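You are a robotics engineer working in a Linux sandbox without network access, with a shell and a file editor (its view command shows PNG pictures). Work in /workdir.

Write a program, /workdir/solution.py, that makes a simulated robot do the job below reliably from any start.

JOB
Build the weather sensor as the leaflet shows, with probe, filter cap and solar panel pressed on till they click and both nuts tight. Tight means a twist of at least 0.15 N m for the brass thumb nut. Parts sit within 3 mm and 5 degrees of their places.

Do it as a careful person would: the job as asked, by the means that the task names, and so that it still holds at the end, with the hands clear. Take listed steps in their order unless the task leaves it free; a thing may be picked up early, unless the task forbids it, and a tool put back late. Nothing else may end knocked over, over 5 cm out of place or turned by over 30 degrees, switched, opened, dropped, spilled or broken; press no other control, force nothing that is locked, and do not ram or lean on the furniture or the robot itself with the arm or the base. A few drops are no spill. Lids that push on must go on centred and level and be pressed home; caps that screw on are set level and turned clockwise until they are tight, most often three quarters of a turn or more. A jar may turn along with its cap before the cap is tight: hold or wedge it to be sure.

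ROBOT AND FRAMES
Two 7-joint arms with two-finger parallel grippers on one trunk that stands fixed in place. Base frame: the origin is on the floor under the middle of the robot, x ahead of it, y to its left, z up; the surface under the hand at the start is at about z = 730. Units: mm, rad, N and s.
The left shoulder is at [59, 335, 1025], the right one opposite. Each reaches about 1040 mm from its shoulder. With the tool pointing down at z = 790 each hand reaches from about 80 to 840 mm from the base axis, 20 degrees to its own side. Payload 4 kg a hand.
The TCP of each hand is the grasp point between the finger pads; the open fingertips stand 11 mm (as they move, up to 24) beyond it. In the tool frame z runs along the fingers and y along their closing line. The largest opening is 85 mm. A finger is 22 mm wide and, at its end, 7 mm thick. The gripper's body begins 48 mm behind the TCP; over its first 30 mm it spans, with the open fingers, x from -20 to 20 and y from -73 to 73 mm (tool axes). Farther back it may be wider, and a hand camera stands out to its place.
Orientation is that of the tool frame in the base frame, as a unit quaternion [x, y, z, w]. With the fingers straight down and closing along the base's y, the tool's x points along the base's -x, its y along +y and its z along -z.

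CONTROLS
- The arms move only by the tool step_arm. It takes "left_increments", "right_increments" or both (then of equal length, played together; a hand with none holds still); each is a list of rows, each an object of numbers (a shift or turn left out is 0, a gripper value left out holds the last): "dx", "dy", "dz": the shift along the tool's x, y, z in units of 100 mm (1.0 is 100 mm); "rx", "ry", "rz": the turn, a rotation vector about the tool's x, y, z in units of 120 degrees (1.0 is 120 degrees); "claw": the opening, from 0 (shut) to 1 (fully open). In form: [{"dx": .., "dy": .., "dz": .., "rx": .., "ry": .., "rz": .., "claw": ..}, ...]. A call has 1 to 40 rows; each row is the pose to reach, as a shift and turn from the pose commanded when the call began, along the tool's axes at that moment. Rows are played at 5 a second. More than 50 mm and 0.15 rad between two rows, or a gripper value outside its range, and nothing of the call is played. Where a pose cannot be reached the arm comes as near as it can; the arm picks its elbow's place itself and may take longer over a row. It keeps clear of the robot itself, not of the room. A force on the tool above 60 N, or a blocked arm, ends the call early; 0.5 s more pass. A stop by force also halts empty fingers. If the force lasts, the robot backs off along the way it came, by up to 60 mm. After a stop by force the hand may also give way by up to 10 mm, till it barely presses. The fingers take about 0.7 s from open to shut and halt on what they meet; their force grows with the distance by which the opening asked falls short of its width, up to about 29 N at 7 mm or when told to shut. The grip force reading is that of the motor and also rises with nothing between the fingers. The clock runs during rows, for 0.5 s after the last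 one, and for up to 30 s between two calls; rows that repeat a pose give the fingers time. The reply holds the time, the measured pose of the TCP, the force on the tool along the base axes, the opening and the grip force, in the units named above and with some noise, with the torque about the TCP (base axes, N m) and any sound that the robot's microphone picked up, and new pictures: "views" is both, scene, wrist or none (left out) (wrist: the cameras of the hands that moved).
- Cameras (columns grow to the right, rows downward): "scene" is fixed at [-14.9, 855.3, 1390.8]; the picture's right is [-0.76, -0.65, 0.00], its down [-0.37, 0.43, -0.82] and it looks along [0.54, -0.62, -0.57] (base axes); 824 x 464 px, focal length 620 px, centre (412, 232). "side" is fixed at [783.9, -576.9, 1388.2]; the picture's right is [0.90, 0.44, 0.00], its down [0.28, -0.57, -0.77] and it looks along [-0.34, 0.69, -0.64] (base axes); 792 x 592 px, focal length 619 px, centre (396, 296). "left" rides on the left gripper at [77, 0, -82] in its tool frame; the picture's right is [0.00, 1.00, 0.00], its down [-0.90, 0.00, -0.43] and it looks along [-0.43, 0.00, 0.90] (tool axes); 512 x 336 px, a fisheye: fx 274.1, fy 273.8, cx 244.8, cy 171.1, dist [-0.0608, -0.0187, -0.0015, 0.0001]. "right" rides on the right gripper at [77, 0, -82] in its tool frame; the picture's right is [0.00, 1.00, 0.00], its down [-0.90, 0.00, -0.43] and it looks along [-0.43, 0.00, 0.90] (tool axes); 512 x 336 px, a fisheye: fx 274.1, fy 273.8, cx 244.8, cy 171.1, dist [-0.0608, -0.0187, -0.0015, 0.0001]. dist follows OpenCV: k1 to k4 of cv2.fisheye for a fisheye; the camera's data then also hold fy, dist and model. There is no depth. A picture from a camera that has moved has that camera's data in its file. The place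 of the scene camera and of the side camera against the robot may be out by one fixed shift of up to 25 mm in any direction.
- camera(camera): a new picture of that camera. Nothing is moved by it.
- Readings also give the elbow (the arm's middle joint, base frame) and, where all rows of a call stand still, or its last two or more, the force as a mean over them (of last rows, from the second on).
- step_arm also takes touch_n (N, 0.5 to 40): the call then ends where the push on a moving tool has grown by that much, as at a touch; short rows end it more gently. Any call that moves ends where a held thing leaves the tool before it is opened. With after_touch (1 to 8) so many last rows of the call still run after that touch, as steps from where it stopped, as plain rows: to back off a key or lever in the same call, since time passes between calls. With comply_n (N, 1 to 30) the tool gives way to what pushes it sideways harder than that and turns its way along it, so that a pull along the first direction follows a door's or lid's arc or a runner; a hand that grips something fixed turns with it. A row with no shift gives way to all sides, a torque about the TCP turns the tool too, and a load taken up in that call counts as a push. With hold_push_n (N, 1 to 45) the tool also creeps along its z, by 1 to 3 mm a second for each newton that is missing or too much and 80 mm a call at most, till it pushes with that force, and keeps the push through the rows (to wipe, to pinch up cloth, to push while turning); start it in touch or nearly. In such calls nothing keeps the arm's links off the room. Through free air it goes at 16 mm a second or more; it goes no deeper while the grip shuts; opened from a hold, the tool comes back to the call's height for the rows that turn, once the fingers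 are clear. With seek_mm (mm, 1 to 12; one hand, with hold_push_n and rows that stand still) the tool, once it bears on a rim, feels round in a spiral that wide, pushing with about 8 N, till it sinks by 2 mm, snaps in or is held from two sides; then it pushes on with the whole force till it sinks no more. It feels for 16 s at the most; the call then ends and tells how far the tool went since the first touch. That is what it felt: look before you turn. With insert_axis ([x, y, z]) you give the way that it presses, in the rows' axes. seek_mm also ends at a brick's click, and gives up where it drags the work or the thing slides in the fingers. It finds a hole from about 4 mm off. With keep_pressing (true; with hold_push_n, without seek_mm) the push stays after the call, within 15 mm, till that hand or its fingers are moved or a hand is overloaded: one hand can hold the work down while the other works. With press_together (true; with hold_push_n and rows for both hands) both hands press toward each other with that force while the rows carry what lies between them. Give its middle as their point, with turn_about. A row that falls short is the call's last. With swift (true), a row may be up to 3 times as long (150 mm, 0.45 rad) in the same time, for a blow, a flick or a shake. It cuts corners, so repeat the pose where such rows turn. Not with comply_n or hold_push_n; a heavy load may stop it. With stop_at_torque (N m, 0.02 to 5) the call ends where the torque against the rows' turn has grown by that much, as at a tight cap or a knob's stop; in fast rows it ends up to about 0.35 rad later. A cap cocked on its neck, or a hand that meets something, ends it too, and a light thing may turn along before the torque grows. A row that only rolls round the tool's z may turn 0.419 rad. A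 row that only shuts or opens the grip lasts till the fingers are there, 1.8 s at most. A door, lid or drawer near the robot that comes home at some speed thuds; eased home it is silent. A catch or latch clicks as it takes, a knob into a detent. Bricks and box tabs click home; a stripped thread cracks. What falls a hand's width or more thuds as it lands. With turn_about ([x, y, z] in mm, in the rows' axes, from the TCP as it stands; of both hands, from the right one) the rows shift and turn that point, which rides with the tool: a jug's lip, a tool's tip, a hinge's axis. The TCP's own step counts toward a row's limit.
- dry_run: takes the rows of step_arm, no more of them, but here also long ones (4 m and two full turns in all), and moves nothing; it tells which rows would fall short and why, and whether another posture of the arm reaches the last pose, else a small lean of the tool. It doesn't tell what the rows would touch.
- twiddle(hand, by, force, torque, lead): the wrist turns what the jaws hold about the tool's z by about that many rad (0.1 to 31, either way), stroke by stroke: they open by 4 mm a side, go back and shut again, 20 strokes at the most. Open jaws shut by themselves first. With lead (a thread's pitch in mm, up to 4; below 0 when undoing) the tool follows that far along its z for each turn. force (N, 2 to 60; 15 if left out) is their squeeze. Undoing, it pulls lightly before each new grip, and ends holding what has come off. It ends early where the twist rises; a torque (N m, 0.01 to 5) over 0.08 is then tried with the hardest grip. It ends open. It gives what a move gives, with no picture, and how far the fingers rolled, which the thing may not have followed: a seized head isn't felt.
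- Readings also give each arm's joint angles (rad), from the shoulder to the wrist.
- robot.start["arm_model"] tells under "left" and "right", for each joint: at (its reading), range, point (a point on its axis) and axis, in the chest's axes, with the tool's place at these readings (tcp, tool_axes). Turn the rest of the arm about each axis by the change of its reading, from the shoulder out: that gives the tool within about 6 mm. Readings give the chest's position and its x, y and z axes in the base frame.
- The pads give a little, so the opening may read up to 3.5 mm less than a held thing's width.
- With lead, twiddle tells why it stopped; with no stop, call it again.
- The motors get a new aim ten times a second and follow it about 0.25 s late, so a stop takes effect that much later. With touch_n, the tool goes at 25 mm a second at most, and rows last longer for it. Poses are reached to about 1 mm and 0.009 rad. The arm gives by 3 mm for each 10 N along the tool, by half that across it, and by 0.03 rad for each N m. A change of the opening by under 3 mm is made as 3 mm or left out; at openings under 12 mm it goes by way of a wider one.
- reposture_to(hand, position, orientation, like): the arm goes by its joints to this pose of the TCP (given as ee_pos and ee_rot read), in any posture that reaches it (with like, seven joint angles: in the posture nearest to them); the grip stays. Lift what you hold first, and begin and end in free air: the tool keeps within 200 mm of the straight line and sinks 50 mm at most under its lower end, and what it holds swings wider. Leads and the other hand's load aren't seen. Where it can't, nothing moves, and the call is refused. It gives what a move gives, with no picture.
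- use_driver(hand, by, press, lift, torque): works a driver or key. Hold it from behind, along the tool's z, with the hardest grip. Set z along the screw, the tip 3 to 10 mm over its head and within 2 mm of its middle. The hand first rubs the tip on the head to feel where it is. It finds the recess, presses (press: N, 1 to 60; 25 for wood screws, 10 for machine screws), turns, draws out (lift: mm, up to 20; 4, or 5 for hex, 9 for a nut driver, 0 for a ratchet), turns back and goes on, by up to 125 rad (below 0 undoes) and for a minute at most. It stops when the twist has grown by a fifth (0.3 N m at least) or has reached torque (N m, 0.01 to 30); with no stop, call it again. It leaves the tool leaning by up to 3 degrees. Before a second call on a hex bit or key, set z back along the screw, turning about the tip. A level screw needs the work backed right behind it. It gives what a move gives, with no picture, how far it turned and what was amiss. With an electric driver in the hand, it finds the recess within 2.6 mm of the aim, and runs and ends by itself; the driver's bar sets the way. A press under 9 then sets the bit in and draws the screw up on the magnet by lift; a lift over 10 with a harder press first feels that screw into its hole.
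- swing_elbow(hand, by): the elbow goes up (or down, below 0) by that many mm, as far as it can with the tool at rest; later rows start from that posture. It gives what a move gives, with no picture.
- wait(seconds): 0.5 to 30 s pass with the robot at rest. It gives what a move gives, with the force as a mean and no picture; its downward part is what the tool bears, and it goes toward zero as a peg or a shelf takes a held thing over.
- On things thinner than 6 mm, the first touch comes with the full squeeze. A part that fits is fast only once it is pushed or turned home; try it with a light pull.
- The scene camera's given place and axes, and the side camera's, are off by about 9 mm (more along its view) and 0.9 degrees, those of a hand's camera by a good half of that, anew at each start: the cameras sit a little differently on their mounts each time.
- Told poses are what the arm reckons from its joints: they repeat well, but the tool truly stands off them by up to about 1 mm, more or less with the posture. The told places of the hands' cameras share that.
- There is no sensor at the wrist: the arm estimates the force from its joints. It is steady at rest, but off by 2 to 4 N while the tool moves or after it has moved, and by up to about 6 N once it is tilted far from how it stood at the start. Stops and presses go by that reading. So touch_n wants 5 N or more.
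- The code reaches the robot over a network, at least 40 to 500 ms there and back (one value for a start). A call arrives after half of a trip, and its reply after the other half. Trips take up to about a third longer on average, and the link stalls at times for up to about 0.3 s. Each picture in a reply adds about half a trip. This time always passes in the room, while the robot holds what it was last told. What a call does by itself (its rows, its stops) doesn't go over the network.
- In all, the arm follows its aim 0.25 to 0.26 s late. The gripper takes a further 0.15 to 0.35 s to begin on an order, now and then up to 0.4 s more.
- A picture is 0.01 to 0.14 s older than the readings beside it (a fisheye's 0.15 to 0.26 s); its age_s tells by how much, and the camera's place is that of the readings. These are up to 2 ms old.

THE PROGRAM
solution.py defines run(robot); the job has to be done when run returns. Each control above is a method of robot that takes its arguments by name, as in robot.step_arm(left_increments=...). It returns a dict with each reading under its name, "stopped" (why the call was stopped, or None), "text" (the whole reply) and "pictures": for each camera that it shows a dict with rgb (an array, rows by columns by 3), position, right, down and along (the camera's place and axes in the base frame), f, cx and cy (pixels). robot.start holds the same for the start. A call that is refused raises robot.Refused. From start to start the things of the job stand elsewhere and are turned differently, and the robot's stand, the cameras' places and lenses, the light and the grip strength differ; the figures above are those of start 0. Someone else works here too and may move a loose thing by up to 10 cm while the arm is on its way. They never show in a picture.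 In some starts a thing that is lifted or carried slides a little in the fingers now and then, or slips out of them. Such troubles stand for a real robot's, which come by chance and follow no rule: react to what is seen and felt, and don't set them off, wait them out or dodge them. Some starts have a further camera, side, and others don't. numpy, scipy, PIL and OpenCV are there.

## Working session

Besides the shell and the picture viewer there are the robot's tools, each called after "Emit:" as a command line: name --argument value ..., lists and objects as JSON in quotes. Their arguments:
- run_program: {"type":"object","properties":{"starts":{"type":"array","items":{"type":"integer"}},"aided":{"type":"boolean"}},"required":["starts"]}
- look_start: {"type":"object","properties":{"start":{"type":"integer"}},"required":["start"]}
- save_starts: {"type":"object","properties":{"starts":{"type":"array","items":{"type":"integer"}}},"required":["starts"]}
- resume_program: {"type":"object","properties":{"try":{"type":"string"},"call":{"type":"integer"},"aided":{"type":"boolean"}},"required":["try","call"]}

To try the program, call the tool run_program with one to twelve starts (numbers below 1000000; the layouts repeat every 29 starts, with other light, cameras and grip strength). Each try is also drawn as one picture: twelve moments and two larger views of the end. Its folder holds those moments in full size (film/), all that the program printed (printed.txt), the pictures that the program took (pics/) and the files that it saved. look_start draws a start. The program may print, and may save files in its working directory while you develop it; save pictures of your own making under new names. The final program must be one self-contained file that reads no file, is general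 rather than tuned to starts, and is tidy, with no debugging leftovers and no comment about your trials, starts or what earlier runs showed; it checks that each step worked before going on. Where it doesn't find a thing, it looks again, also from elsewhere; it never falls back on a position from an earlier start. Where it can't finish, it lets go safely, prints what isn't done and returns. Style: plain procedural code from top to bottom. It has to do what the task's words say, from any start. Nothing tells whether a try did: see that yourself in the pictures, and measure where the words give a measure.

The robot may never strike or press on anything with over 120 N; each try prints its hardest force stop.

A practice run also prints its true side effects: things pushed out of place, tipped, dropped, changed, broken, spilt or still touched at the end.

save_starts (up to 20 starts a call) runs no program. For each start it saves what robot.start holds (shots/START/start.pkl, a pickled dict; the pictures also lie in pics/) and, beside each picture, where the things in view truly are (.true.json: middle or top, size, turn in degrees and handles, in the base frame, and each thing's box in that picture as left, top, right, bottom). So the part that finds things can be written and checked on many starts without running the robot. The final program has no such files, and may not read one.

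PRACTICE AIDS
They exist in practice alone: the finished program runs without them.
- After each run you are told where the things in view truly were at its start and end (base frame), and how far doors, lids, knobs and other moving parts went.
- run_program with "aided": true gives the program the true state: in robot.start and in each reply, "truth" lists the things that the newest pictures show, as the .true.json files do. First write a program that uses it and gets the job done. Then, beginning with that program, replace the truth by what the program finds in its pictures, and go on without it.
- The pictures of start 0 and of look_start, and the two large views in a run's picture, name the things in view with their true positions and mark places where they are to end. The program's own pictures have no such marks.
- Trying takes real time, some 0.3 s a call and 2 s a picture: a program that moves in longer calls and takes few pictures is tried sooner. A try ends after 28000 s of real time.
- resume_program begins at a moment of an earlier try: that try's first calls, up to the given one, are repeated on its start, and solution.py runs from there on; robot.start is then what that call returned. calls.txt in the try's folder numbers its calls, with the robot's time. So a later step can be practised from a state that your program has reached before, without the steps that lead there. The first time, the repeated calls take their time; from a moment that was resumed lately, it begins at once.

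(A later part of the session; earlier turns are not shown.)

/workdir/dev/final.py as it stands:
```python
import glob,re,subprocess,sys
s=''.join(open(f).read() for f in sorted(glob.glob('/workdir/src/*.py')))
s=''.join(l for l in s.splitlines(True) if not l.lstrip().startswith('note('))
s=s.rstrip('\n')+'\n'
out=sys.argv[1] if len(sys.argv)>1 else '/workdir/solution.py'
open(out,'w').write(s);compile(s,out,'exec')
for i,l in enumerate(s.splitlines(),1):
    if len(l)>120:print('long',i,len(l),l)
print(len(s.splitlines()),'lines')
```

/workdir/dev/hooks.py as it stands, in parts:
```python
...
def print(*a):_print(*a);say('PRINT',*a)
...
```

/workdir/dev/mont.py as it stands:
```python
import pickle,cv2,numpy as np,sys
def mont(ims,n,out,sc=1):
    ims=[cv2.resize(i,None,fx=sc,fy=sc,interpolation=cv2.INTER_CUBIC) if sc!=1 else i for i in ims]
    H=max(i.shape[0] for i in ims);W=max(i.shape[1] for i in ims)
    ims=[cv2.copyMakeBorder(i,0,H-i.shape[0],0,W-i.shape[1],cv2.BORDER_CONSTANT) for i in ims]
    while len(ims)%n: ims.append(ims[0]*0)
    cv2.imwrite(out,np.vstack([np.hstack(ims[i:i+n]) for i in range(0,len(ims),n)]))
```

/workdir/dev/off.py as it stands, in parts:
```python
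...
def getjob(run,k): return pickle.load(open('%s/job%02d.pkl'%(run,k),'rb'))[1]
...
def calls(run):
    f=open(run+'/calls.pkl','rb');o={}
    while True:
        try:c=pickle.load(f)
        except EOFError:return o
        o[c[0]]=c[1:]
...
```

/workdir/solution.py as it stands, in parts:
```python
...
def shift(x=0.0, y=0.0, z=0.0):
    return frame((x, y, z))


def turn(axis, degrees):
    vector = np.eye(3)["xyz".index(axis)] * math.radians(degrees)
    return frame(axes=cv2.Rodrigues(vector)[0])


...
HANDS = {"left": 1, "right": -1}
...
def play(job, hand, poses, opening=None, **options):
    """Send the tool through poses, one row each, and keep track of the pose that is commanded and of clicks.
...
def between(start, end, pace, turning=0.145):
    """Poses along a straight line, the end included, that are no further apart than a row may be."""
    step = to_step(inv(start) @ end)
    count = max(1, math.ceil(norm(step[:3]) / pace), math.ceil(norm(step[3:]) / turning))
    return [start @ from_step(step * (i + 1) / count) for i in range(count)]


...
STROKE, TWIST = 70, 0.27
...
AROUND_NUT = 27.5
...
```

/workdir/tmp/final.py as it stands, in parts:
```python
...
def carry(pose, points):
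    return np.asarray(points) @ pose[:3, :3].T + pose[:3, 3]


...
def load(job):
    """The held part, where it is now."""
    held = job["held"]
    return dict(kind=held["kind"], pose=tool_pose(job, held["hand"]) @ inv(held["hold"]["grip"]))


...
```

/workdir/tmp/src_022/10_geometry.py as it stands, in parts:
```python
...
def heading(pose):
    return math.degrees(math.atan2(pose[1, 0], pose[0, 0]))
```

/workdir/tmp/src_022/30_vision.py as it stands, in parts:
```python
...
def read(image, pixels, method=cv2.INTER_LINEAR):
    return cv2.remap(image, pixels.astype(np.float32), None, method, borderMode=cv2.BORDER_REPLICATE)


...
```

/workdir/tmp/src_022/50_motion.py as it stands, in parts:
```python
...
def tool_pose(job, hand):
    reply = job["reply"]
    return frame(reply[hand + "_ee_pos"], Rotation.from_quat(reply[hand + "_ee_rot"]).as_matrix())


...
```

View /workdir/runs/022_start201/film.png

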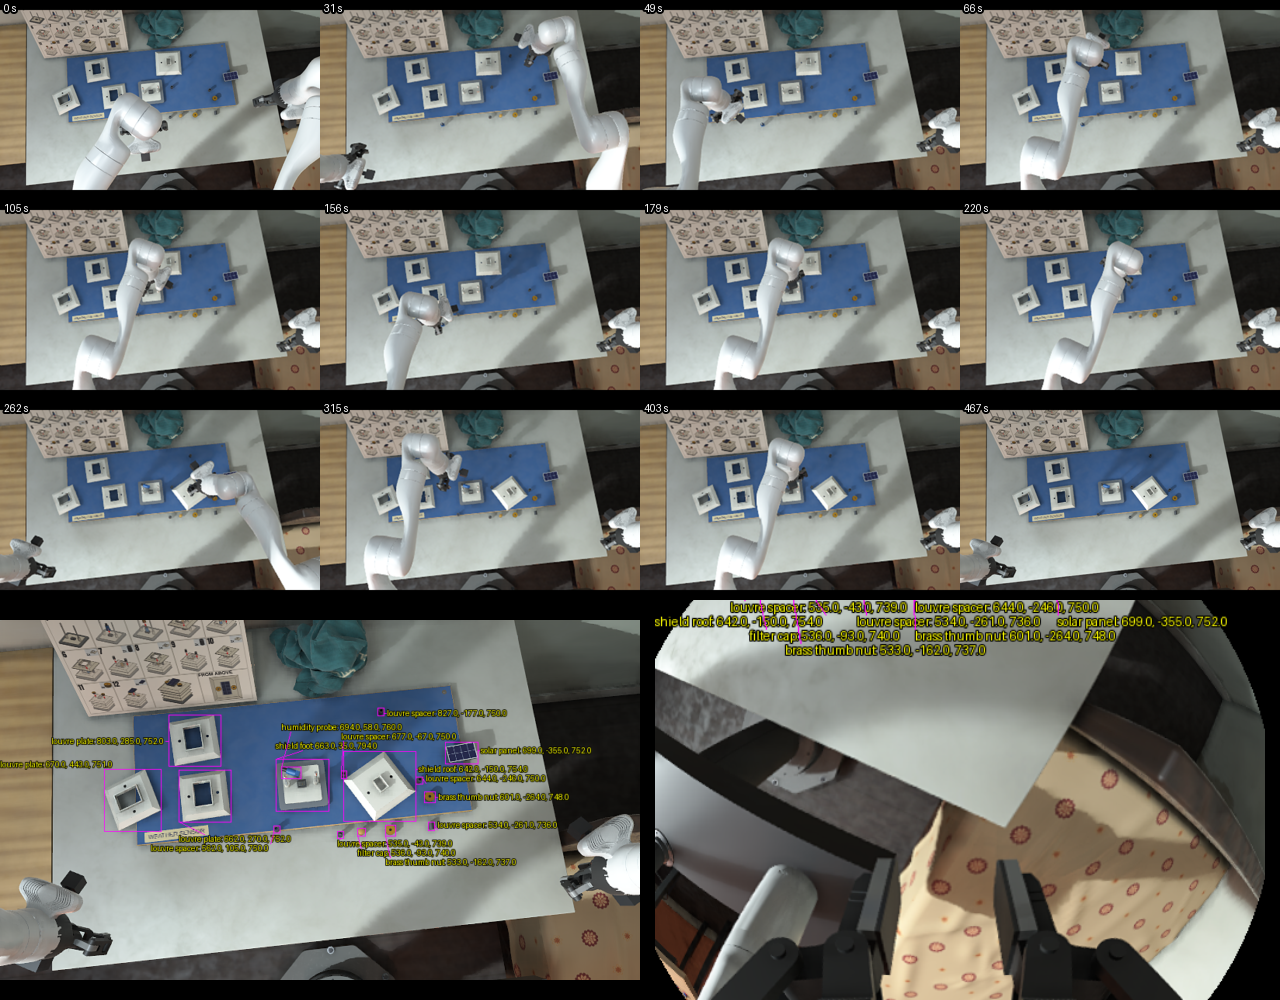

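```bash
cd /workdir; cat dev/off.py dev/lay.py; ls runs/022_start201/pics | grep png | tail -12; python - <<'E'
import cv2,glob,numpy as np
f=sorted(glob.glob('runs/022_start201/pics/*left.png'))[-4:]
I=[cv2.imread(x) for x in f]
cv2.imwrite('tmp/a.png',np.vstack([np.hstack(I[:2]),np.hstack(I[2:])]))
E
```

```text
import os;os.environ['OPENBLAS_NUM_THREADS']='1'
import glob,pickle,time,sys
exec(''.join(open(f).read() for f in sorted(glob.glob('/workdir/src/*.py'))))
cv2.setNumThreads(1)
sys.path.insert(0,'/workdir/dev')
from mont import mont
np.set_printoptions(suppress=True,linewidth=200)
KIND={'shield foot':'foot','louvre plate':'plate','shield roof':'roof','humidity probe':'probe','filter cap':'cap','louvre spacer':'spacer','brass thumb nut':'nut','solar panel':'panel'}
def load_run(run):
    L=pickle.load(open(run+'/log.pkl','rb'));st=L[0][2]
    job=dict(mount={},reply=st)
    for h in HANDS:
        c=st['pictures'][h];U,_,V=np.linalg.svd(np.c_[c['right'],c['down'],c['along']])
        job['mount'][h]=inv(tool_pose(job,h))@frame(c['position'],U@V)
    views=[dict(make_view(h,r['pictures'][h],tool_pose(dict(reply=m),h),m[h+'_opening']),tag=tag) for tag,h,r,m in L[1:] if tag!='hand']
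    return job,views,st
def true_parts(st):
    return [dict(kind=KIND[t['name']],pose=shift(*t['centre'][:2],BOARD_Z if t['foot_top_z'][0]>735 else TABLE_Z)@turn('z',t['yaw'])) for t in st['truth'] if t['tilt']==0]
def draw(job,view,parts,others=None,size=None,pad=12,sc=2,dots=True):
    U=[]
    for p in parts:
        e=visible_edges(job,view,p,[o for o in (parts if others is None else others) if o is not p])
        U.append(project(view,carry(inv(camera(job,view))@p['pose'],e[:,:3])))
    U=np.vstack(U);x0=y0=0;im=view['lens']['rgb'][:,:,::-1]
    if size and len(U):
        c=(U.min(0)+U.max(0))/2;r=np.ptp(U,axis=0).max()/2+pad
        x0,y0=np.maximum(c-r,0).astype(int);x1,y1=(c+r).astype(int);im=im[y0:y1,x0:x1];sc=size/(2*r+1)
    im=cv2.resize(np.ascontiguousarray(im),None,fx=sc,fy=sc,interpolation=cv2.INTER_CUBIC)
    for p in U if dots else (): cv2.circle(im,tuple((((p-[x0,y0]+.5)*sc-.5)*16).astype(int)),14,(0,0,255),-1,cv2.LINE_AA,4)
    return im
def loadc(run):
    job,views,st=load_run(run);c=pickle.load(open(run+'/cal.pkl','rb'));job.update(c);return job,views,st
def crop(job,v,at,r,size=110,im=None):
    L=carry(inv(camera(job,v)),np.array(at,float));u=project(v,L);s=size/(2*r*274/norm(L))
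    M=np.array([[s,0,size/2-s*u[0]],[0,s,size/2-s*u[1]]])
    return cv2.warpAffine(np.ascontiguousarray(v['lens']['rgb'][:,:,::-1]) if im is None else im,M,(size,size),flags=cv2.INTER_CUBIC)
def getview(run,i):
    h,p,t,o=pickle.load(open('%s/v%03d.pkl'%(run,i),'rb'));return dict(make_view(h,p,t,o),id=i)
def getnote(run,n):
    d=pickle.load(open('%s/n%03d.pkl'%(run,n),'rb'));d['views']=[dict(getview(run,v['id']),load=v['load']) for v in d['views']];return d
def getjob(run,k): return pickle.load(open('%s/job%02d.pkl'%(run,k),'rb'))[1]
def note(*a):pass
def delta(a,b):return ' '.join('%.1f'%x for x in to_step(inv(a)@b)*[1,1,1,57.3,57.3,57.3])
def stock(job):return ''
def calls(run):
    f=open(run+'/calls.pkl','rb');o={}
    while True:
        try:c=pickle.load(f)
        except EOFError:return o
        o[c[0]]=c[1:]
def notes(pattern,*words):
    for f in sorted(glob.glob('/workdir/runs/'+pattern+'/n[0-9]*.pkl')):
        d=pickle.load(open(f,'rb'))
        if all(w in [t for t in d['text'] if isinstance(t,str)]+[p['kind'] for p in d['parts']] for w in words):
            run,n=os.path.dirname(f),int(os.path.basename(f)[1:-4]);yield os.path.basename(run),n,getnote(run,n)
def truth_at(C,view):
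    for n,(name,k,r) in C.items():
        if k.get('views') and norm(tool_pose(dict(reply=r),view['hand'])-view['tool'])<1e-6:return n,r.get('truth',[])
exec(open('/workdir/dev/off.py').read())
import json
def layout(s):
    st=pickle.load(open('shots/%d/start.pkl'%s,'rb'))
    T={}
    for f in glob.glob('shots/%d/pics/*.true.json'%s):
        for t in json.load(open(f))['things']:T[t['name'],tuple(t['centre'])]=t
    parts=[]
    cal=[r for r in glob.glob('runs/00[56]_start*') if int(r.split('start')[1])%29==s]
    cp=pickle.load(open(cal[0]+'/cal.pkl','rb'))['parts'] if cal else []
    j0=dict(mount={},reply=st)
    for h in HANDS:
        c=st['pictures'][h];U,_,V=np.linalg.svd(np.c_[c['right'],c['down'],c['along']])
        j0['mount'][h]=inv(tool_pose(j0,h))@frame(c['position'],U@V)
    board=find_board(j0,[view_of(j0,h) for h in HANDS]);raw=board['pose'][:2,3].copy()
    bx=min((621,671,721),key=lambda x:abs(x-board['pose'][0,3]));board['pose'][0,3]=bx;board['pose'][1,3]=min((35,85,135,185,235),key=lambda y:abs(y-5-raw[1]))
    if cal:
        c=pickle.load(open(cal[0]+'/cal.pkl','rb'))
        if 'board' in c:board=c['board']
    for t in T.values():
        if t['name'] not in KIND:continue
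        k=KIND[t['name']];c=np.array(t['centre'])
        if t['tilt']==0:p=shift(*c[:2],BOARD_Z if t['foot_top_z'][0]>735 else TABLE_Z)@turn('z',t['yaw'])
        else:
            m=[q for q in cp if q['kind']==k and norm(middle(q)-c)<10]
            if m:p=frame(c-middle(m[0]))@m[0]['pose']
            elif t['tilt']<12:p=shift(*c[:2],BOARD_Z)@turn('z',t['yaw'])
            else:p=frame(c)@turn('z',t['yaw'])@turn('y',t['tilt'])@frame(-SHAPES[k]['middle'])
        parts.append(dict(kind=k,pose=p))
    job=dict(start=st,board=board,raw=raw,cal=bool(cal),foot=dict([p for p in parts if p['kind']=='foot'][0],riders=[]),loose=[p for p in parts if p['kind']!='foot'],builder='left',mishaps=0,T=T)
    return job
147_left.png
149_left.png
151_left.png
153_left.png
156_left.png
158_left.png
160_left.png
162_left.png
165_left.png
167_left.png
169_left.png
171_left.png
```

View /workdir/tmp/a.png

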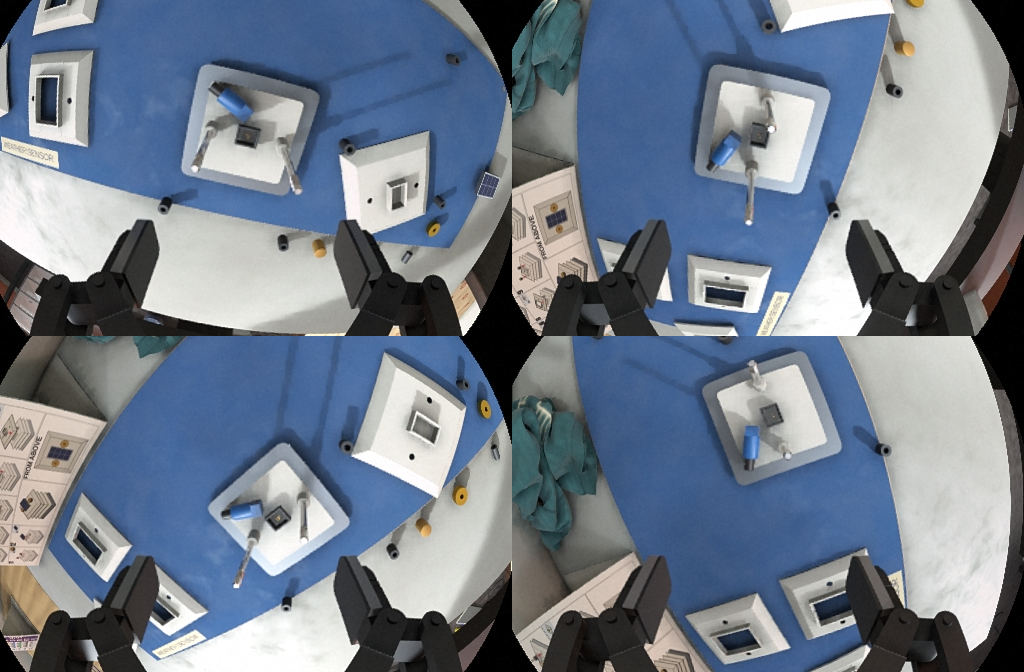

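View /workdir/runs/022_start204/film.png

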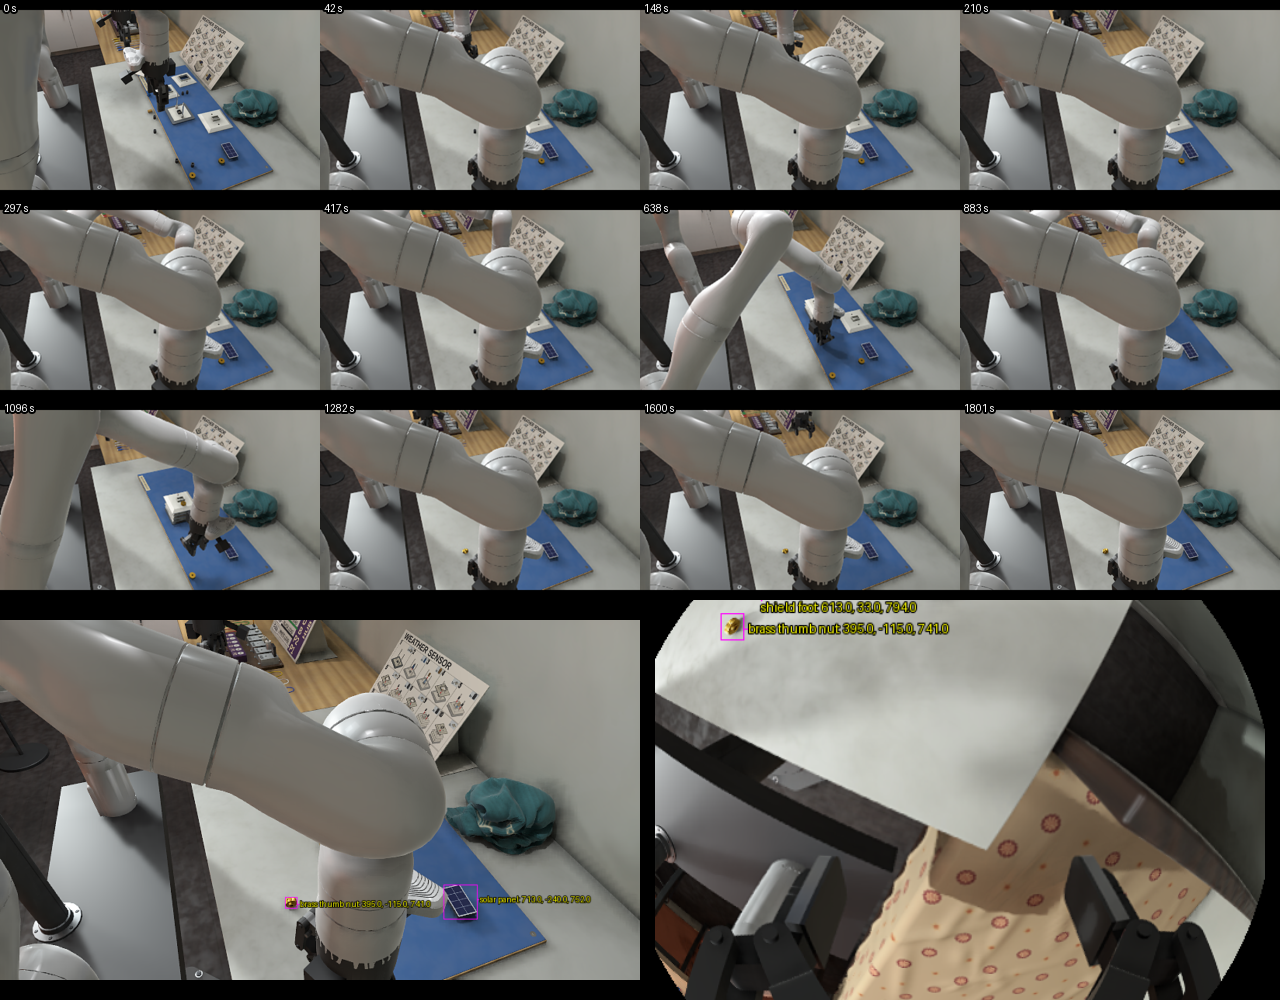

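```bash
cd /workdir; cat > dev/t60.py <<'E'
exec(open('/workdir/dev/off.py').read())
for run in sorted(glob.glob('runs/'+sys.argv[1])):
    C=calls(run);o=''
    for n,(name,k,r) in C.items():
        if 'stop_at_torque' in k:
            h='left' if 'left_increments' in k else 'right';p=C[n-1][2]
            a=heading(inv(tool_pose(dict(reply=p),h))@tool_pose(dict(reply=r),h))
            if 'stop_at_torque' not in C[n-2][1]:o+='\n   '
            o+=' %s%.0f(%.2f>%.2f)'%('S' if r['stopped'] else '',a,p[h+'_wrist_torque'][2],r[h+'_wrist_torque'][2])
    print(run[-3:],r.get('left_grip_force'),o)
E
python dev/t60.py '020*'; grep -m3 "torque" runs/020_start137/log.txt | cut -c1-700
```

```text
119 0.1 
    70(0.02>0.10) 70(0.04>0.01) 69(0.08>0.02) 69(0.02>0.02) 70(-0.02>0.08) 69(-0.17>0.32) 69(-0.21>0.26)
    S16(-0.11>0.02) S17(-0.07>-0.07) S15(-0.17>-0.21) S15(-0.07>-0.09)
    S62(0.02>-0.04) 70(0.09>0.10) S40(-0.04>-0.03) S4(0.03>-0.19) S5(-0.30>-0.06) S5(-0.12>0.13) 70(0.04>0.12)
    S55(-0.04>-0.08) S18(-0.01>-0.01) S54(0.04>-0.07) S16(0.02>-0.06) S16(-0.22>0.03) S15(-0.15>0.03)
121 0.0 
    70(0.06>0.12) 70(0.13>0.17) 70(0.09>-0.01) S21(-0.08>-0.12) S56(0.00>-0.13) S17(0.07>0.06) S17(0.14>-0.02)
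    S14(-0.06>0.03)
    S44(-0.05>0.00) 70(0.22>0.07) 70(0.04>0.05) S49(0.24>0.07) S46(0.33>0.11) S4(-0.06>-0.12) S6(0.03>0.09)
    S5(-0.05>-0.10) S8(-0.07>0.00)
128 0.0 
    70(0.13>0.23) 70(0.15>0.22) 70(0.14>0.15) S51(0.05>0.06) S16(-0.10>-0.06) S29(0.05>-0.02) S2(0.15>0.14)
    S55(0.09>0.01) 69(0.15>0.40) 69(0.14>0.48) 69(0.15>0.43) 69(0.09>0.33) 68(-0.04>0.32) 68(0.02>0.41)
    S25(0.14>0.01) S20(0.00>-0.08) S27(0.13>0.05) S16(-0.01>-0.11)
    S54(-0.03>-0.03) S44(0.06>0.08) S15(0.12>0.05) S16(-0.04>-0.08) S16(-0.03>0.04) S14(0.02>0.03)
129 0.0 
    70(-0.05>-0.04) S33(-0.12>-0.10) 70(-0.07>0.17) S36(-0.11>-0.06) S5(-0.09>-0.06) S6(-0.17>0.12) S6(-0.19>0.01)
    S4(-0.06>0.03)
    70(0.08>0.00) 70(0.01>0.04) 70(-0.01>0.07) S35(-0.09>-0.03) S62(0.11>-0.01) S23(-0.08>-0.05) S40(0.06>0.00)
    S24(0.04>0.10) S26(0.03>0.05) S26(0.08>-0.01)
136 0.0 
    70(0.00>0.00) S47(-0.03>-0.06) S11(0.04>0.11) S10(-0.11>0.02) 70(0.06>0.12) 70(0.06>0.01) 69(0.11>0.27)
    S19(0.06>0.07) S16(-0.09>-0.03) S15(-0.06>-0.02) S14(-0.06>-0.18)
    S57(0.04>-0.02) S21(0.08>0.01) S23(0.03>0.02) 70(0.03>0.26) 70(0.08>0.07) S57(0.09>0.11) S20(0.00>-0.14)
    S26(0.13>0.03) S21(-0.03>-0.02) S21(0.11>0.10)
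137 0.0 
    S53(-0.04>-0.11) S20(-0.09>-0.11) 70(0.23>0.00) 70(0.14>0.19) S35(-0.02>0.03) S52(0.21>-0.10) S5(-0.15>-0.02)
    S5(-0.34>0.00) S6(-0.09>0.00) S4(-0.25>-0.11)
    S34(-0.07>0.00) S33(0.07>-0.16) S1(0.16>-0.02) S1(-0.04>0.15)
142 0.0 
    70(-0.03>0.17) 69(-0.08>0.12) S28(-0.09>-0.08) S9(-0.11>-0.19) S9(-0.23>-0.23) S7(-0.29>-0.34)
    70(-0.03>0.02) 70(0.06>0.07) S56(-0.14>-0.07) S16(-0.15>-0.21) S16(-0.04>-0.09) S20(-0.08>-0.06) S15(-0.09>-0.24)
144 0.2 
    70(0.07>0.09) S7(-0.20>-0.04) S13(-0.05>0.07) 70(0.05>-0.01) 69(0.05>0.13) 69(-0.04>-0.07) 70(-0.04>0.09)
    S9(-0.19>0.00) S24(-0.23>0.00) S13(0.03>0.04) S7(-0.02>0.12)
    70(0.04>0.18) S69(0.06>-0.17) S29(0.02>0.04) S13(-0.14>-0.12) S16(-0.02>0.08) S11(-0.19>-0.11)
   ! 430 step_arm t1051.7 STOP stopped in row 5 (left hand): the torque grew by the amount asked; the commanded pose is now the measured one F [1.3, 0.9, -1.7] T [0.07, -0.02, -0.11] op 22.0
   ! 432 step_arm t1055.7 STOP stopped in row 3 (left hand): the torque grew by the amount asked; the commanded pose is now the measured one F [1.5, 1.1, -1.3] T [-0.01, 0.3, -0.11] op 21.7
   ! 438 step_arm t1072.5 STOP stopped in row 4 (left hand): the torque grew by the amount asked; the commanded pose is now the measured one F [0.8, 1.0, 0.2] T [-0.11, 0.03, 0.03] op 22.0
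```

```bash
cd /workdir; cat > dev/exp_nut.py <<'E'
def run(robot):
    job = dict(robot=robot, start=robot.start, reply=robot.start, aim={}, clicked=False)
    for hand in HANDS: job["aim"][hand] = tool_pose(job, hand)
    hand='left';centre=job['aim'][hand].copy()
    def truth(r):
        T=r.get('truth',[]);n=[t for t in T if 'nut' in t['name'] and norm(np.array(t['centre'])[:2]-centre[:2,3])<12];f=[t for t in T if 'roof' in t['name']]
        return 'nut %s z %s roof %s'%(n and n[0]['yaw'],n and n[0]['centre'][2],f and f[0]['yaw'])
    start, end = centre @ turn("z", -STROKE / 2), centre @ turn("z", STROKE / 2)
    down=shift(z=3.3)
    for i in range(10):
        back = [job["aim"][hand]] + between(job["aim"][hand], start, 10, 0.4) + [start]
        a = play(job, hand, back+[start@down]*3, opening=[AROUND_NUT] + [None] * (len(back) - 2) + [0], swift=True)
        t0=tool_pose(job,hand)
        r = play(job, hand, between(start@down, end@down, 10, 0.15), stop_at_torque=0.2,views='wrist')
        print(i,'S' if r['stopped'] else ' ','%.1f'%heading(inv(t0)@tool_pose(job,hand)),'T',a[hand+'_wrist_torque'][2],r[hand+'_wrist_torque'][2],'Fz',a[hand+'_force'][2],r[hand+'_force'][2],'dz %.1f %.1f'%((t0-centre)[2,3],(tool_pose(job,hand)-centre)[2,3]),'grip',a[hand+'_grip_force'],a[hand+'_opening'],truth(r))
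E
cat src/*.py dev/exp_nut.py > solution.py; python - <<'E'
exec(open('/workdir/dev/off.py').read())
for run in sorted(glob.glob('runs/020*')):
    C=calls(run);print(run,[(n-2,C[n-1][2]['left_grip_force']) for n in C if 'stop_at_torque' in C[n][1] and 'stop_at_torque' not in C[n-2][1]])
E
```

```text
runs/020_start119 [(377, 30.0), (397, 29.6), (463, 29.8), (483, 29.1)]
runs/020_start121 [(304, 42.9), (324, 43.3), (365, 42.7), (385, 42.8)]
runs/020_start128 [(342, 30.8), (362, 30.3), (382, 31.1), (429, 30.9)]
runs/020_start129 [(276, 27.3), (296, 27.0), (339, 26.5), (358, 26.9)]
runs/020_start136 [(389, 27.5), (409, 27.8), (475, 27.6), (495, 27.5)]
runs/020_start137 [(428, 42.7), (448, 42.5), (493, 42.8)]
runs/020_start142 [(349, 40.8), (400, 40.9)]
runs/020_start144 [(416, 28.0), (436, 28.9), (483, 29.0)]
```

Emit:
resume_program --try "022_start207" --call 370 --aided true

```text
start 207: the program ran to its end; ended at 1165 s after 20 calls; force stops 0; side effects: weather roof is still touched; weather nut1 is still touched; picture: runs/023_start207/film.png
truly, at the start (base frame, mm): shield foot middle [563.0, 185.0, 794.0], turned -90.0 degrees; louvre plate middle [563.0, 360.0, 752.0], turned -87.0 degrees; louvre spacer middle [471.0, 123.0, 750.0], turned -154.0 degrees; louvre spacer middle [646.0, 188.0, 750.0], turned 82.0 degrees; louvre plate middle [465.0, 512.0, 752.0], turned 97.0 degrees; louvre spacer middle [561.0, 85.0, 750.0], turned 67.0 degrees; louvre spacer middle [565.0, 36.0, 750.0], turned -72.0 degrees; louvre plate middle [678.0, 553.0, 752.0], turned 160.0 degrees; louvre spacer middle [524.0, 36.0, 750.0], turned 116.0 degrees; louvre spacer middle [526.0, -75.0, 750.0], turned 110.0 degrees; shield roof middle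 [700.0, 27.0, 754.0], turned 2.0 degrees; humidity probe middle [436.0, 294.0, 752.0], turned 125.0 degrees; filter cap middle [432.0, 76.0, 740.0], turned -21.0 degrees; brass thumb nut middle [487.0, -103.0, 748.0], turned 26.0 degrees; brass thumb nut middle [446.0, -105.0, 737.0], turned -167.0 degrees; solar panel middle [741.0, -146.0, 752.0], turned 116.0 degrees
truly, at the end (base frame, mm): shield foot middle [564.0, 185.0, 794.0], turned -91.0 degrees; louvre plate middle [565.0, 186.0, 771.0], turned -91.0 degrees; louvre spacer middle [563.0, 151.0, 803.0], turned -158.0 degrees; louvre spacer middle [564.0, 151.0, 782.0], turned 50.0 degrees; louvre plate middle [565.0, 186.0, 792.0], turned 89.0 degrees; louvre spacer middle [565.0, 220.0, 782.0], turned 61.0 degrees; louvre spacer middle [565.0, 219.0, 803.0], turned -60.0 degrees; louvre plate middle [564.0, 185.0, 812.0], turned 89.0 degrees; louvre spacer middle [564.0, 151.0, 823.0], turned 115.0 degrees; louvre spacer middle [564.0, 220.0, 823.0], turned 135.0 degrees; shield roof middle [564.0, 186.0, 834.0], turned -91.0 degrees; humidity probe middle [564.0, 185.0, 774.0], turned -91.0 degrees; filter cap middle [564.0, 185.0, 795.0], turned -26.0 degrees; brass thumb nut middle [564.0, 151.0, 841.0], turned 175.0 degrees; brass thumb nut middle [565.0, 219.0, 841.0], turned 111.0 degrees; solar panel middle [741.0, -146.0, 752.0], turned 116.0 degrees
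0 S 52.5 T -0.07 -0.06 Fz 5.3 0.5 dz 0.5 -0.2 grip 40.6 22.4 nut -107.0 z 842.0 roof -91.0
1 S 33.1 T -0.03 -0.16 Fz 7.9 0.0 dz 0.6 -0.7 grip 40.8 22.8 nut -128.0 z 842.0 roof -91.0
2 S 4.7 T 0.02 -0.18 Fz 7.0 -0.7 dz 0.2 -0.3 grip 40.4 21.6 nut -133.0 z 842.0 roof -91.0
3 S 3.3 T -0.16 -0.04 Fz 3.7 -0.4 dz -0.3 -0.6 grip 40.7 22.0 nut -132.0 z 842.0 roof -91.0
4 S 3.1 T -0.22 -0.11 Fz 5.1 -1.2 dz -0.4 -0.7 grip 40.3 22.0 nut -132.0 z 842.0 roof -91.0
5   69.5 T -0.05 -0.04 Fz 4.4 8.1 dz -0.5 -0.9 grip 40.4 22.0 nut 162.0 z 841.0 roof -91.0
6 S 16.2 T -0.03 -0.08 Fz 15.3 -0.7 dz -1.1 -1.1 grip 40.6 22.0 nut 145.0 z 841.0 roof -91.0
7 S 12.8 T 0.01 0.04 Fz 5.4 -0.8 dz -0.1 -1.0 grip 40.8 22.8 nut 144.0 z 841.0 roof -91.0
8 S 11.1 T -0.1 -0.13 Fz 6.5 -1.1 dz 0.5 -1.0 grip 40.3 22.8 nut 146.0 z 841.0 roof -91.0
9 S 46.2 T -0.13 -0.04 Fz 5.2 -0.1 dz -0.5 -1.2 grip 40.6 22.8 nut 111.0 z 841.0 roof -91.0
```

```bash
cd /workdir; cat > dev/exp_nut.py <<'E'
def run(robot):
    job = dict(robot=robot, start=robot.start, reply=robot.start, aim={}, clicked=False)
    for hand in HANDS: job["aim"][hand] = tool_pose(job, hand)
    hand='left';centre=job['aim'][hand].copy()
    def truth(r):
        T=r.get('truth',[]);n=[t for t in T if 'nut' in t['name'] and norm(np.array(t['centre'])[:2]-centre[:2,3])<12];f=[t for t in T if 'roof' in t['name']]
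        return n[0]['yaw'],f[0]['yaw'],n[0]
    start, end = centre @ turn("z", -STROKE / 2), centre @ turn("z", STROKE / 2)
    down=shift(z=3.3)
    for i in range(7):
        back = [job["aim"][hand]] + between(job["aim"][hand], start, 10, 0.4) + [start]
        a = play(job, hand, back+[start@down]*3, opening=[AROUND_NUT] + [None] * (len(back) - 2) + [0], swift=True,views='wrist')
        n0,f0,N=truth(a);o='%d nut %s roof %s op %s T %.2f:'%(i,n0,f0,a[hand+'_opening'],a[hand+'_wrist_torque'][2])
        if i==0:print(N,a['text'][:900])
        for k in range(1,8):
            r = play(job, hand, [start@down@turn('z',10*k-5)]+[start@down@turn('z',10*k)]*3,views='wrist')
            n,f,_=truth(r)
            o+=' %d/%d T%.2f F%.0f o%.1f|'%((n0-n+90)%360-90,f0-f,r[hand+'_wrist_torque'][2],r[hand+'_force'][2],r[hand+'_opening'])
        print(o)
E
cat src/*.py dev/exp_nut.py > solution.py
```

```text
(no output)
```

Emit:
resume_program --try "022_start207" --call 370 --aided true

```text
start 207: the program crashed; ended at 1191 s after 38 calls; force stops 1, the hardest at 63 N; side effects: weather roof is still touched; weather nut1 is still touched; picture: runs/024_start207/film.png
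truly, at the start (base frame, mm): shield foot middle [563.0, 185.0, 794.0], turned -90.0 degrees; louvre plate middle [563.0, 360.0, 752.0], turned -87.0 degrees; louvre spacer middle [471.0, 123.0, 750.0], turned -154.0 degrees; louvre spacer middle [646.0, 188.0, 750.0], turned 82.0 degrees; louvre plate middle [465.0, 512.0, 752.0], turned 97.0 degrees; louvre spacer middle [561.0, 85.0, 750.0], turned 67.0 degrees; louvre spacer middle [565.0, 36.0, 750.0], turned -72.0 degrees; louvre plate middle [678.0, 553.0, 752.0], turned 160.0 degrees; louvre spacer middle [524.0, 36.0, 750.0], turned 116.0 degrees; louvre spacer middle [526.0, -75.0, 750.0], turned 110.0 degrees; shield roof middle [700.0, 27.0, 754.0], turned 2.0 degrees; humidity probe middle [436.0, 294.0, 752.0], turned 125.0 degrees; filter cap middle [432.0, 76.0, 740.0], turned -21.0 degrees; brass thumb nut middle [487.0, -103.0, 748.0], turned 26.0 degrees; brass thumb nut middle [446.0, -105.0, 737.0], turned -167.0 degrees; solar panel middle [741.0, -146.0, 752.0], turned 116.0 degrees
truly, at the end (base frame, mm): shield foot middle [565.0, 185.0, 794.0], turned -91.0 degrees; louvre plate middle [566.0, 185.0, 771.0], turned -91.0 degrees; louvre plate middle [566.0, 186.0, 792.0], turned 89.0 degrees; louvre plate middle [565.0, 184.0, 812.0], turned 89.0 degrees; shield roof middle [565.0, 185.0, 834.0], turned -92.0 degrees; brass thumb nut middle [565.0, 151.0, 841.0], turned -170.0 degrees; brass thumb nut middle [566.0, 219.0, 841.0], turned 123.0 degrees; solar panel middle [741.0, -146.0, 752.0], turned 116.0 degrees; blue project board middle [622.0, 185.0, 735.0], turned -90.0 degrees; teal t-shirt middle [901.0, 83.0, 774.0], its own corners (two of the hem, then the upper outer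 ends) [[995.0, 91.0, 733.0], [891.0, 64.0, 732.0], [982.0, 212.0, 742.0], [970.0, 23.0, 731.0]], the middle of its top edge [791.0, 115.0, 735.0], 12% lying open; leaflet middle [891.0, 485.0, 863.0], turned -90.0 degrees
ime: 1118.7
left_ee_pos: [565.3, 218.4, 860.0]
left_ee_rot: [0.881, -0.473, 0.0, -0.005]
left_force: [0.9, -0.9, 5.3]
left_mean force: [0.87, -0.91, 5.5]
left_wrist_torque: [-0.04, 0.28, -0.07]
left_opening: 22.4
left_grip_force: 40.6
left_joint angles: [0.508, 0.703, 0.482, 1.541, -0.358, 0.983, 1.061]
left_elbow: [302.0, 201.9, 1343.8]
right_ee_pos: [379.9, -440.1, 1014.5]
right_ee_rot: [0.973, 0.231, 0.001, 0.001]
right_force: [0.3, -0.2, 0.2]
right_mean force: [0.28, -0.23, 0.22]
right_wrist_torque: [-0.13, -0.03, -0.19]
right_opening: 85.2
right_grip_force: 0.0
right_joint angles: [-0.316, 0.11, 0.019, 1.85, -0.002, 1.178, 0.803]
right_elbow: [102.1, -349.0, 1443.0]
left joints allow a turn about the tool's z of: [3.142, -4.712]
chest position: [-0.2, 0.1, 1024.7]
chest axes: [[1.0, 0.0, 0.0001], [0.0, 1.0, 0.0001], [-0.0001, -0.0001, 1.0]]
0 nut -51.0 roof -91.0 op 22.4 T -0.07: 12/0 T-0.07 F9 o22.0| 23/0 T0.00 F17 o22.0| 33/0 T-0.09 F20 o22.0| 44/1 T0.03 F25 o22.0| 54/1 T0.04 F27 o22.0| 64/1 T0.21 F32 o22.0| 74/1 T0.23 F32 o22.0|
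1 nut -93.0 roof -92.0 op 21.6 T -0.15: 9/0 T0.35 F34 o21.6| 19/0 T0.30 F33 o21.6| 29/0 T0.06 F32 o21.6| 39/0 T0.15 F34 o21.6| 49/0 T0.46 F34 o21.6| 59/0 T0.41 F33 o21.6| 69/0 T0.31 F32 o21.6|
2 nut -131.0 roof -92.0 op 22.0 T -0.13: 8/0 T0.40 F33 o22.0| 18/0 T0.35 F35 o22.0| 28/0 T0.18 F33 o22.0| 38/0 T0.20 F34 o22.0| 47/0 T0.38 F34 o22.0| 57/0 T0.40 F34 o21.6| 67/1 T0.37 F33 o21.6|
3 nut 171.0 roof -92.0 op 22.8 T -0.25: 9/1 T0.20 F41 o22.8| 19/1 T0.16 F44 o22.8| 27/1 T0.20 F48 o22.8| 31/1 T0.02 F50 o22.8| 31/1 T0.14 F52 o22.4| 35/1 T0.44 F52 o21.6| 44/1 T0.64 F52 o21.6|
Traceback (most recent call last):
  File "solution.py", line 1733, in run
    r = play(job, hand, [start@down@turn('z',10*k-5)]+[start@down@turn('z',10*k)]*3,views='wrist')
  File "solution.py", line 797, in play
    reply = job["reply"] = job["robot"].step_arm(**{hand + "_increments": rows}, **options)
                           ~~~~~~~~~~~~~~~~~~~~~^^^^^^^^^^^^^^^^^^^^^^^^^^^^^^^^^^^^^^^^^^^
Refused: row 1 steps farther than a row can; nothing moved
```

```bash
cd /workdir; python dev/final.py >/dev/null; cat > dev/t61.py <<'E'
exec(open('/workdir/dev/off.py').read())
for run in sorted(glob.glob('runs/'+sys.argv[1])):
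    C=calls(run)
    ks=[pickle.load(open('%s/job%02d.pkl'%(run,k),'rb'))[0] for k in (12,13,14)]
    job=getjob(run,14)
    for i in (0,1):
        o='';at=carry(job['foot']['pose']@job['foot']['riders'][12+i]['pose'],(0,0,7));last=None
        for n in range(ks[i]+1,max(C)+1):
            name,k,r=C[n]
            T=[t for t in r.get('truth',[]) if 'nut' in t['name'] and norm(np.array(t['centre'])-at)<12] if k.get('views') else []
            F=[t for t in r.get('truth',[]) if 'roof' in t['name']]
            if n==ks[i+1]+1:o+=' ||'
            if T:
                s=' %.0f/%.0f/%s'%(T[0]['yaw'],F[0]['yaw'],str(T[0]['centre'][2])[2:3]);o+=s if s!=last else '.';last=s;TT=T[0]
        print(run[-3:],i,o)
print(TT)
E
python dev/t61.py '020*'; python dev/nuts.py '020*'
```

```text
119 0  -120/136/8. -105/134/5 -78/133/2 10/133/2. ||..... 11/133/2. 12/133/2 15/133/2 17/133/2 18/134/2......
119 1  -130/133/8. -116/133/5 -116/133/2 62/133/2 47/134/2 ||......
121 0  70/-90/8. 99/-91/5 129/-92/2 -142/-91/2 -141/-91/2 ||..... -140/-91/2 -138/-91/2 -136/-91/2 -135/-90/2.....
121 1  -104/-91/8. -88/-91/5 -72/-91/2 84/-91/2 84/-90/2 ||.....
128 0  -115/-90/8. -85/-91/5 -52/-91/2 27/-92/2 -44/-93/2 -37/-93/2 ||... -38/-93/2. -34/-93/2 -30/-93/2 -29/-93/2....
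128 1  139/-93/8. 159/-93/5 172/-93/2 74/-93/2 ||....
129 0  -178/-90/8. -152/-91/5 -120/-92/2 50/-93/2. ||...... 51/-93/2 52/-93/2 53/-93/2 54/-93/2......
129 1  105/-93/8. 128/-93/5 160/-93/2 -116/-93/2 -118/-93/2 ||......
136 0  -57/-90/8. -32/-90/5 -13/-90/2 75/-91/2. ||....... 78/-91/2 79/-91/2 80/-93/2.....
136 1  -128/-91/8. -126/-91/5 -123/-91/2 33/-93/2 32/-93/2 ||....
137 0  89/-90/8. 94/-90/5 93/-90/2 -131/-91/2. ||..... -130/-91/2 -129/-91/2.....
137 1  17/-91/8. 20/-91/5 20/-91/2 -54/-91/2 ||....
142 0  -29/-90/8. -2/-91/5 27/-91/2 -135/-90/2 ||..... -134/-91/2. -133/-91/2....
142 1  -176/-90/8. -161/-91/5 -136/-91/2 36/-91/2 ||....
144 0  86/90/8. 112/89/5 135/89/2 -137/88/2 -131/88/2 ||..... -129/88/2 -128/88/2 -127/88/2.....
144 1  52/88/8. 65/88/5 90/88/2 -68/88/2 ||.....
{'name': 'brass thumb nut', 'centre': [664.0, 120.0, 842.0], 'size': [23.0, 22.0, 14.0], 'yaw': -68.0, 'tilt': 0, 'foot_top_z': [835.0, 849.0]}
119  [0/0=0.00 f-44] [1063/1050=2.95 f-46] [1052/1050=5.88 f-47] s70 s70 s69 s69 s70 s69 s69 [273/486=6.63 f-46] s16 s17 s15 s15 [0/62=6.63 f-46]
119  [0/0=0.00 f-46] [1066/1050=2.96 f-46] [1080/1050=5.96 f-46] s62 s70 s40 s4 s5 s5 s70 [182/257=6.47 f-46] s55 s18 s54 s16 s16 s15 [16/175=6.51 f-45]
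121  [0/0=0.00 f-90] [1051/1050=2.92 f-90] [1049/1050=5.83 f-91] s70 s70 s70 s21 s56 s17 s17 [271/320=6.59 f-91] s14 [-1/14=6.58 f-91]
121  [0/0=0.00 f-91] [1064/1050=2.96 f-91] [1064/1050=5.91 f-91] s44 s70 s70 s49 s46 s4 s6 [204/289=6.48 f-91] s5 s8 [1/13=6.48 f-90]
128  [0/0=0.00 f-90] [1049/1050=2.91 f-91] [1047/1050=5.82 f-91] s70 s70 s70 s51 s16 s29 s2 [280/306=6.60 f-92] s55 s69 s69 s69 s69 s68 s68 [430/467=7.79 f-93] s25 s20 s27 s16 [-8/89=7.77 f-94]
128  [0/0=0.00 f-94] [1060/1050=2.94 f-94] [1067/1050=5.91 f-94] s54 s44 s15 s16 s16 s14 [99/157=6.18 f-93]
129  [0/0=0.00 f-90] [1053/1050=2.92 f-91] [1047/1050=5.83 f-92] s70 s33 s70 s36 s5 s6 s6 [190/226=6.36 f-92] s4 [0/4=6.36 f-92]
129  [0/0=0.00 f-92] [1057/1050=2.94 f-92] [1048/1050=5.85 f-92] s70 s70 s70 s35 s62 s23 s40 [276/370=6.61 f-92] s24 s26 s26 [2/76=6.62 f-92]
136  [0/0=0.00 f-90] [1055/1050=2.93 f-90] [1060/1050=5.88 f-91] s70 s47 s11 s10 s70 s70 s69 [272/348=6.63 f-91] s19 s16 s15 s14 [1/64=6.63 f-90]
136  [0/0=0.00 f-91] [1078/1050=2.99 f-91] [1077/1050=5.99 f-91] s57 s21 s23 s70 s70 s57 s20 [203/318=6.55 f-92] s26 s21 s21 [1/68=6.55 f-92]
137  [0/0=0.00 f-90] [1075/1050=2.99 f-90] [1080/1050=5.99 f-91] s53 s20 s70 s70 s35 s52 s5 [224/305=6.61 f-91] s5 s6 s4 [0/15=6.61 f-91]
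137  [0/0=0.00 f-91] [1077/1050=2.99 f-91] [1080/1050=5.99 f-91] s34 s33 s1 s1 [74/70=6.20 f-91]
142  [0/0=0.00 f-90] [1052/1050=2.92 f-91] [1051/1050=5.84 f-91] s70 s69 s28 s9 s9 s7 [162/193=6.29 f-91]
142  [0/0=0.00 f-90] [1064/1050=2.96 f-91] [1055/1050=5.89 f-91] s70 s70 s56 s16 s16 s20 s15 [189/263=6.41 f-90]
144  [0/0=0.00 f-90] [1053/1050=2.92 f-91] [1057/1050=5.86 f-91] s70 s7 s13 s70 s69 s69 s70 [272/368=6.62 f-91] s9 s24 s13 s7 [-6/53=6.60 f-91]
144  [0/0=0.00 f-91] [1067/1050=2.96 f-91] [1055/1050=5.89 f-91] s70 s69 s29 s13 s16 s11 [158/208=6.33 f-91]
```

```bash
cd /workdir; cat > dev/exp_nut.py <<'E'
def run(robot):
    job = dict(robot=robot, start=robot.start, reply=robot.start, aim={}, clicked=False)
    for hand in HANDS: job["aim"][hand] = tool_pose(job, hand)
    hand='left';centre=job['aim'][hand].copy()
    def truth(r):
        T=r.get('truth',[]);n=sorted([t for t in T if 'nut' in t['name']],key=lambda t:norm(np.array(t['centre'])[:2]-centre[:2,3]));f=[t for t in T if 'roof' in t['name']]
        return n[0]['yaw'],f[0]['yaw'],n[-1]['yaw']
    def pl(poses,**k):
        r=play(job,hand,poses,**k);job['aim'][hand]=poses[-1];assert not r['stopped'];return r
    down=shift(z=3.0)
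    def stroke(i,sign=1,count=7):
        start = centre @ turn("z", -sign*STROKE / 2)
        pl([job['aim'][hand]@inv(down) if i else job['aim'][hand]]*2)
        back = [job["aim"][hand]]*2 + between(job["aim"][hand], start, 10, 0.4) + [start]*3
        a = pl(back+[start@down]*3, opening=[AROUND_NUT] + [None] * (len(back) - 2) + [0], swift=True,views='wrist')
        n0,f0,N=truth(a);o='%d nut %s other %s roof %s op %s T %.2f:'%(i,n0,N,f0,a[hand+'_opening'],a[hand+'_wrist_torque'][2])
        for k in range(1,count+1):
            r = pl([start@down@turn('z',sign*(10*k-5))]+[start@down@turn('z',sign*10*k)]*2,views='wrist')
            n,f,_=truth(r)
            o+=' %d/%d T%.2f F%.0f o%.1f|'%((n0-n+90)%360-90,f0-f,r[hand+'_wrist_torque'][2],r[hand+'_force'][2],r[hand+'_opening'])
        print(o)
    for i in range(5):stroke(i)
    pl([job['aim'][hand]@inv(down)]*2);o=''
    for i in range(4):
        o+=str(truth(pl([job['aim'][hand]]*2,opening=AROUND_NUT,views='wrist')));robot.wait(seconds=15)
    print(o)
    pl([job['aim'][hand]@down]*2)
    stroke(5,-1);stroke(6)
E
cat src/*.py dev/exp_nut.py > solution.py
```

```text
(no output)
```

Emit:
resume_program --try "022_start207" --call 370 --aided true

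```text
start 207: the program ran to its end; ended at 1297 s after 73 calls; force stops 0; side effects: weather roof is still touched; weather nut1 is still touched; picture: runs/025_start207/film.png
truly, at the start (base frame, mm): shield foot middle [563.0, 185.0, 794.0], turned -90.0 degrees; louvre plate middle [563.0, 360.0, 752.0], turned -87.0 degrees; louvre spacer middle [471.0, 123.0, 750.0], turned -154.0 degrees; louvre spacer middle [646.0, 188.0, 750.0], turned 82.0 degrees; louvre plate middle [465.0, 512.0, 752.0], turned 97.0 degrees; louvre spacer middle [561.0, 85.0, 750.0], turned 67.0 degrees; louvre spacer middle [565.0, 36.0, 750.0], turned -72.0 degrees; louvre plate middle [678.0, 553.0, 752.0], turned 160.0 degrees; louvre spacer middle [524.0, 36.0, 750.0], turned 116.0 degrees; louvre spacer middle [526.0, -75.0, 750.0], turned 110.0 degrees; shield roof middle [700.0, 27.0, 754.0], turned 2.0 degrees; humidity probe middle [436.0, 294.0, 752.0], turned 125.0 degrees; filter cap middle [432.0, 76.0, 740.0], turned -21.0 degrees; brass thumb nut middle [487.0, -103.0, 748.0], turned 26.0 degrees; brass thumb nut middle [446.0, -105.0, 737.0], turned -167.0 degrees; solar panel middle [741.0, -146.0, 752.0], turned 116.0 degrees
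truly, at the end (base frame, mm): shield foot middle [564.0, 187.0, 794.0], turned -91.0 degrees; louvre plate middle [565.0, 187.0, 771.0], turned -91.0 degrees; louvre plate middle [565.0, 188.0, 792.0], turned 89.0 degrees; louvre plate middle [564.0, 186.0, 812.0], turned 89.0 degrees; shield roof middle [564.0, 187.0, 833.0], turned -92.0 degrees; brass thumb nut middle [564.0, 153.0, 841.0], turned 176.0 degrees; brass thumb nut middle [565.0, 221.0, 841.0], turned 89.0 degrees; solar panel middle [741.0, -146.0, 752.0], turned 116.0 degrees; blue project board middle [621.0, 185.0, 735.0], turned -90.0 degrees; teal t-shirt middle [901.0, 83.0, 774.0], its own corners (two of the hem, then the upper outer ends) [[995.0, 91.0, 733.0], [891.0, 64.0, 732.0], [982.0, 212.0, 742.0], [970.0, 23.0, 731.0]], the middle of its top edge [791.0, 115.0, 735.0], 12% lying open; leaflet middle [891.0, 485.0, 863.0], turned -90.0 degrees
0 nut -51.0 other 173.0 roof -91.0 op 22.4 T -0.06: 11/0 T0.01 F6 o22.4| 21/0 T-0.05 F5 o22.0| 31/0 T-0.06 F3 o22.0| 41/0 T-0.03 F4 o22.0| 52/0 T0.01 F4 o22.0| 62/0 T0.01 F5 o22.0| 71/0 T0.02 F5 o22.0|
1 nut -123.0 other 173.0 roof -91.0 op 22.4 T 0.02: 9/0 T0.23 F4 o22.4| 16/0 T0.22 F4 o22.4| 21/0 T-0.03 F3 o22.8| 31/1 T0.02 F4 o22.8| 41/1 T-0.11 F4 o22.8| 51/1 T-0.03 F3 o22.8| 61/1 T-0.03 F4 o22.8|
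2 nut 176.0 other 174.0 roof -92.0 op 22.8 T 0.01: 0/0 T0.02 F4 o22.8| 3/0 T0.13 F4 o22.0| 13/0 T0.05 F4 o22.0| 22/0 T-0.07 F3 o22.0| 32/0 T-0.03 F2 o22.0| 42/0 T0.01 F4 o22.0| 50/0 T0.00 F0 o21.6|
3 nut 126.0 other 175.0 roof -92.0 op 22.0 T 0.02: 0/0 T0.26 F3 o22.8| 0/0 T0.14 F4 o22.8| 0/0 T0.04 F2 o22.0| 9/0 T0.09 F3 o22.0| 19/0 T-0.10 F1 o22.0| 29/0 T-0.06 F2 o22.0| 38/0 T0.04 F2 o22.0|
4 nut 88.0 other 175.0 roof -92.0 op 22.0 T -0.02: 0/0 T0.33 F4 o22.8| 0/0 T0.16 F3 o22.8| 0/0 T0.04 F4 o22.4| 0/0 T0.40 F2 o22.4| 0/0 T0.31 F1 o22.8| 0/0 T-0.01 F2 o22.8| 0/0 T0.16 F1 o22.0|
(88.0, -92.0, 174.0)(88.0, -92.0, 175.0)(88.0, -92.0, 175.0)(88.0, -92.0, 175.0)
5 nut 88.0 other 175.0 roof -92.0 op 22.0 T -0.10: -1/0 T-0.34 F4 o22.8| -6/0 T-0.09 F3 o22.8| -16/0 T-0.12 F2 o22.8| -25/0 T-0.16 F1 o22.8| -36/0 T-0.10 F2 o22.8| -45/0 T-0.09 F1 o22.8| -55/0 T-0.11 F3 o22.8|
6 nut 144.0 other 176.0 roof -91.0 op 22.8 T -0.16: 0/0 T-0.02 F2 o22.4| 6/0 T-0.05 F2 o22.0| 16/0 T0.01 F4 o22.0| 26/0 T-0.12 F2 o22.0| 36/0 T0.15 F2 o22.0| 45/0 T0.13 F2 o22.0| 55/1 T-0.01 F1 o22.0|
```

```bash
cd /workdir; python dev/final.py
```

```text
1699 lines
```

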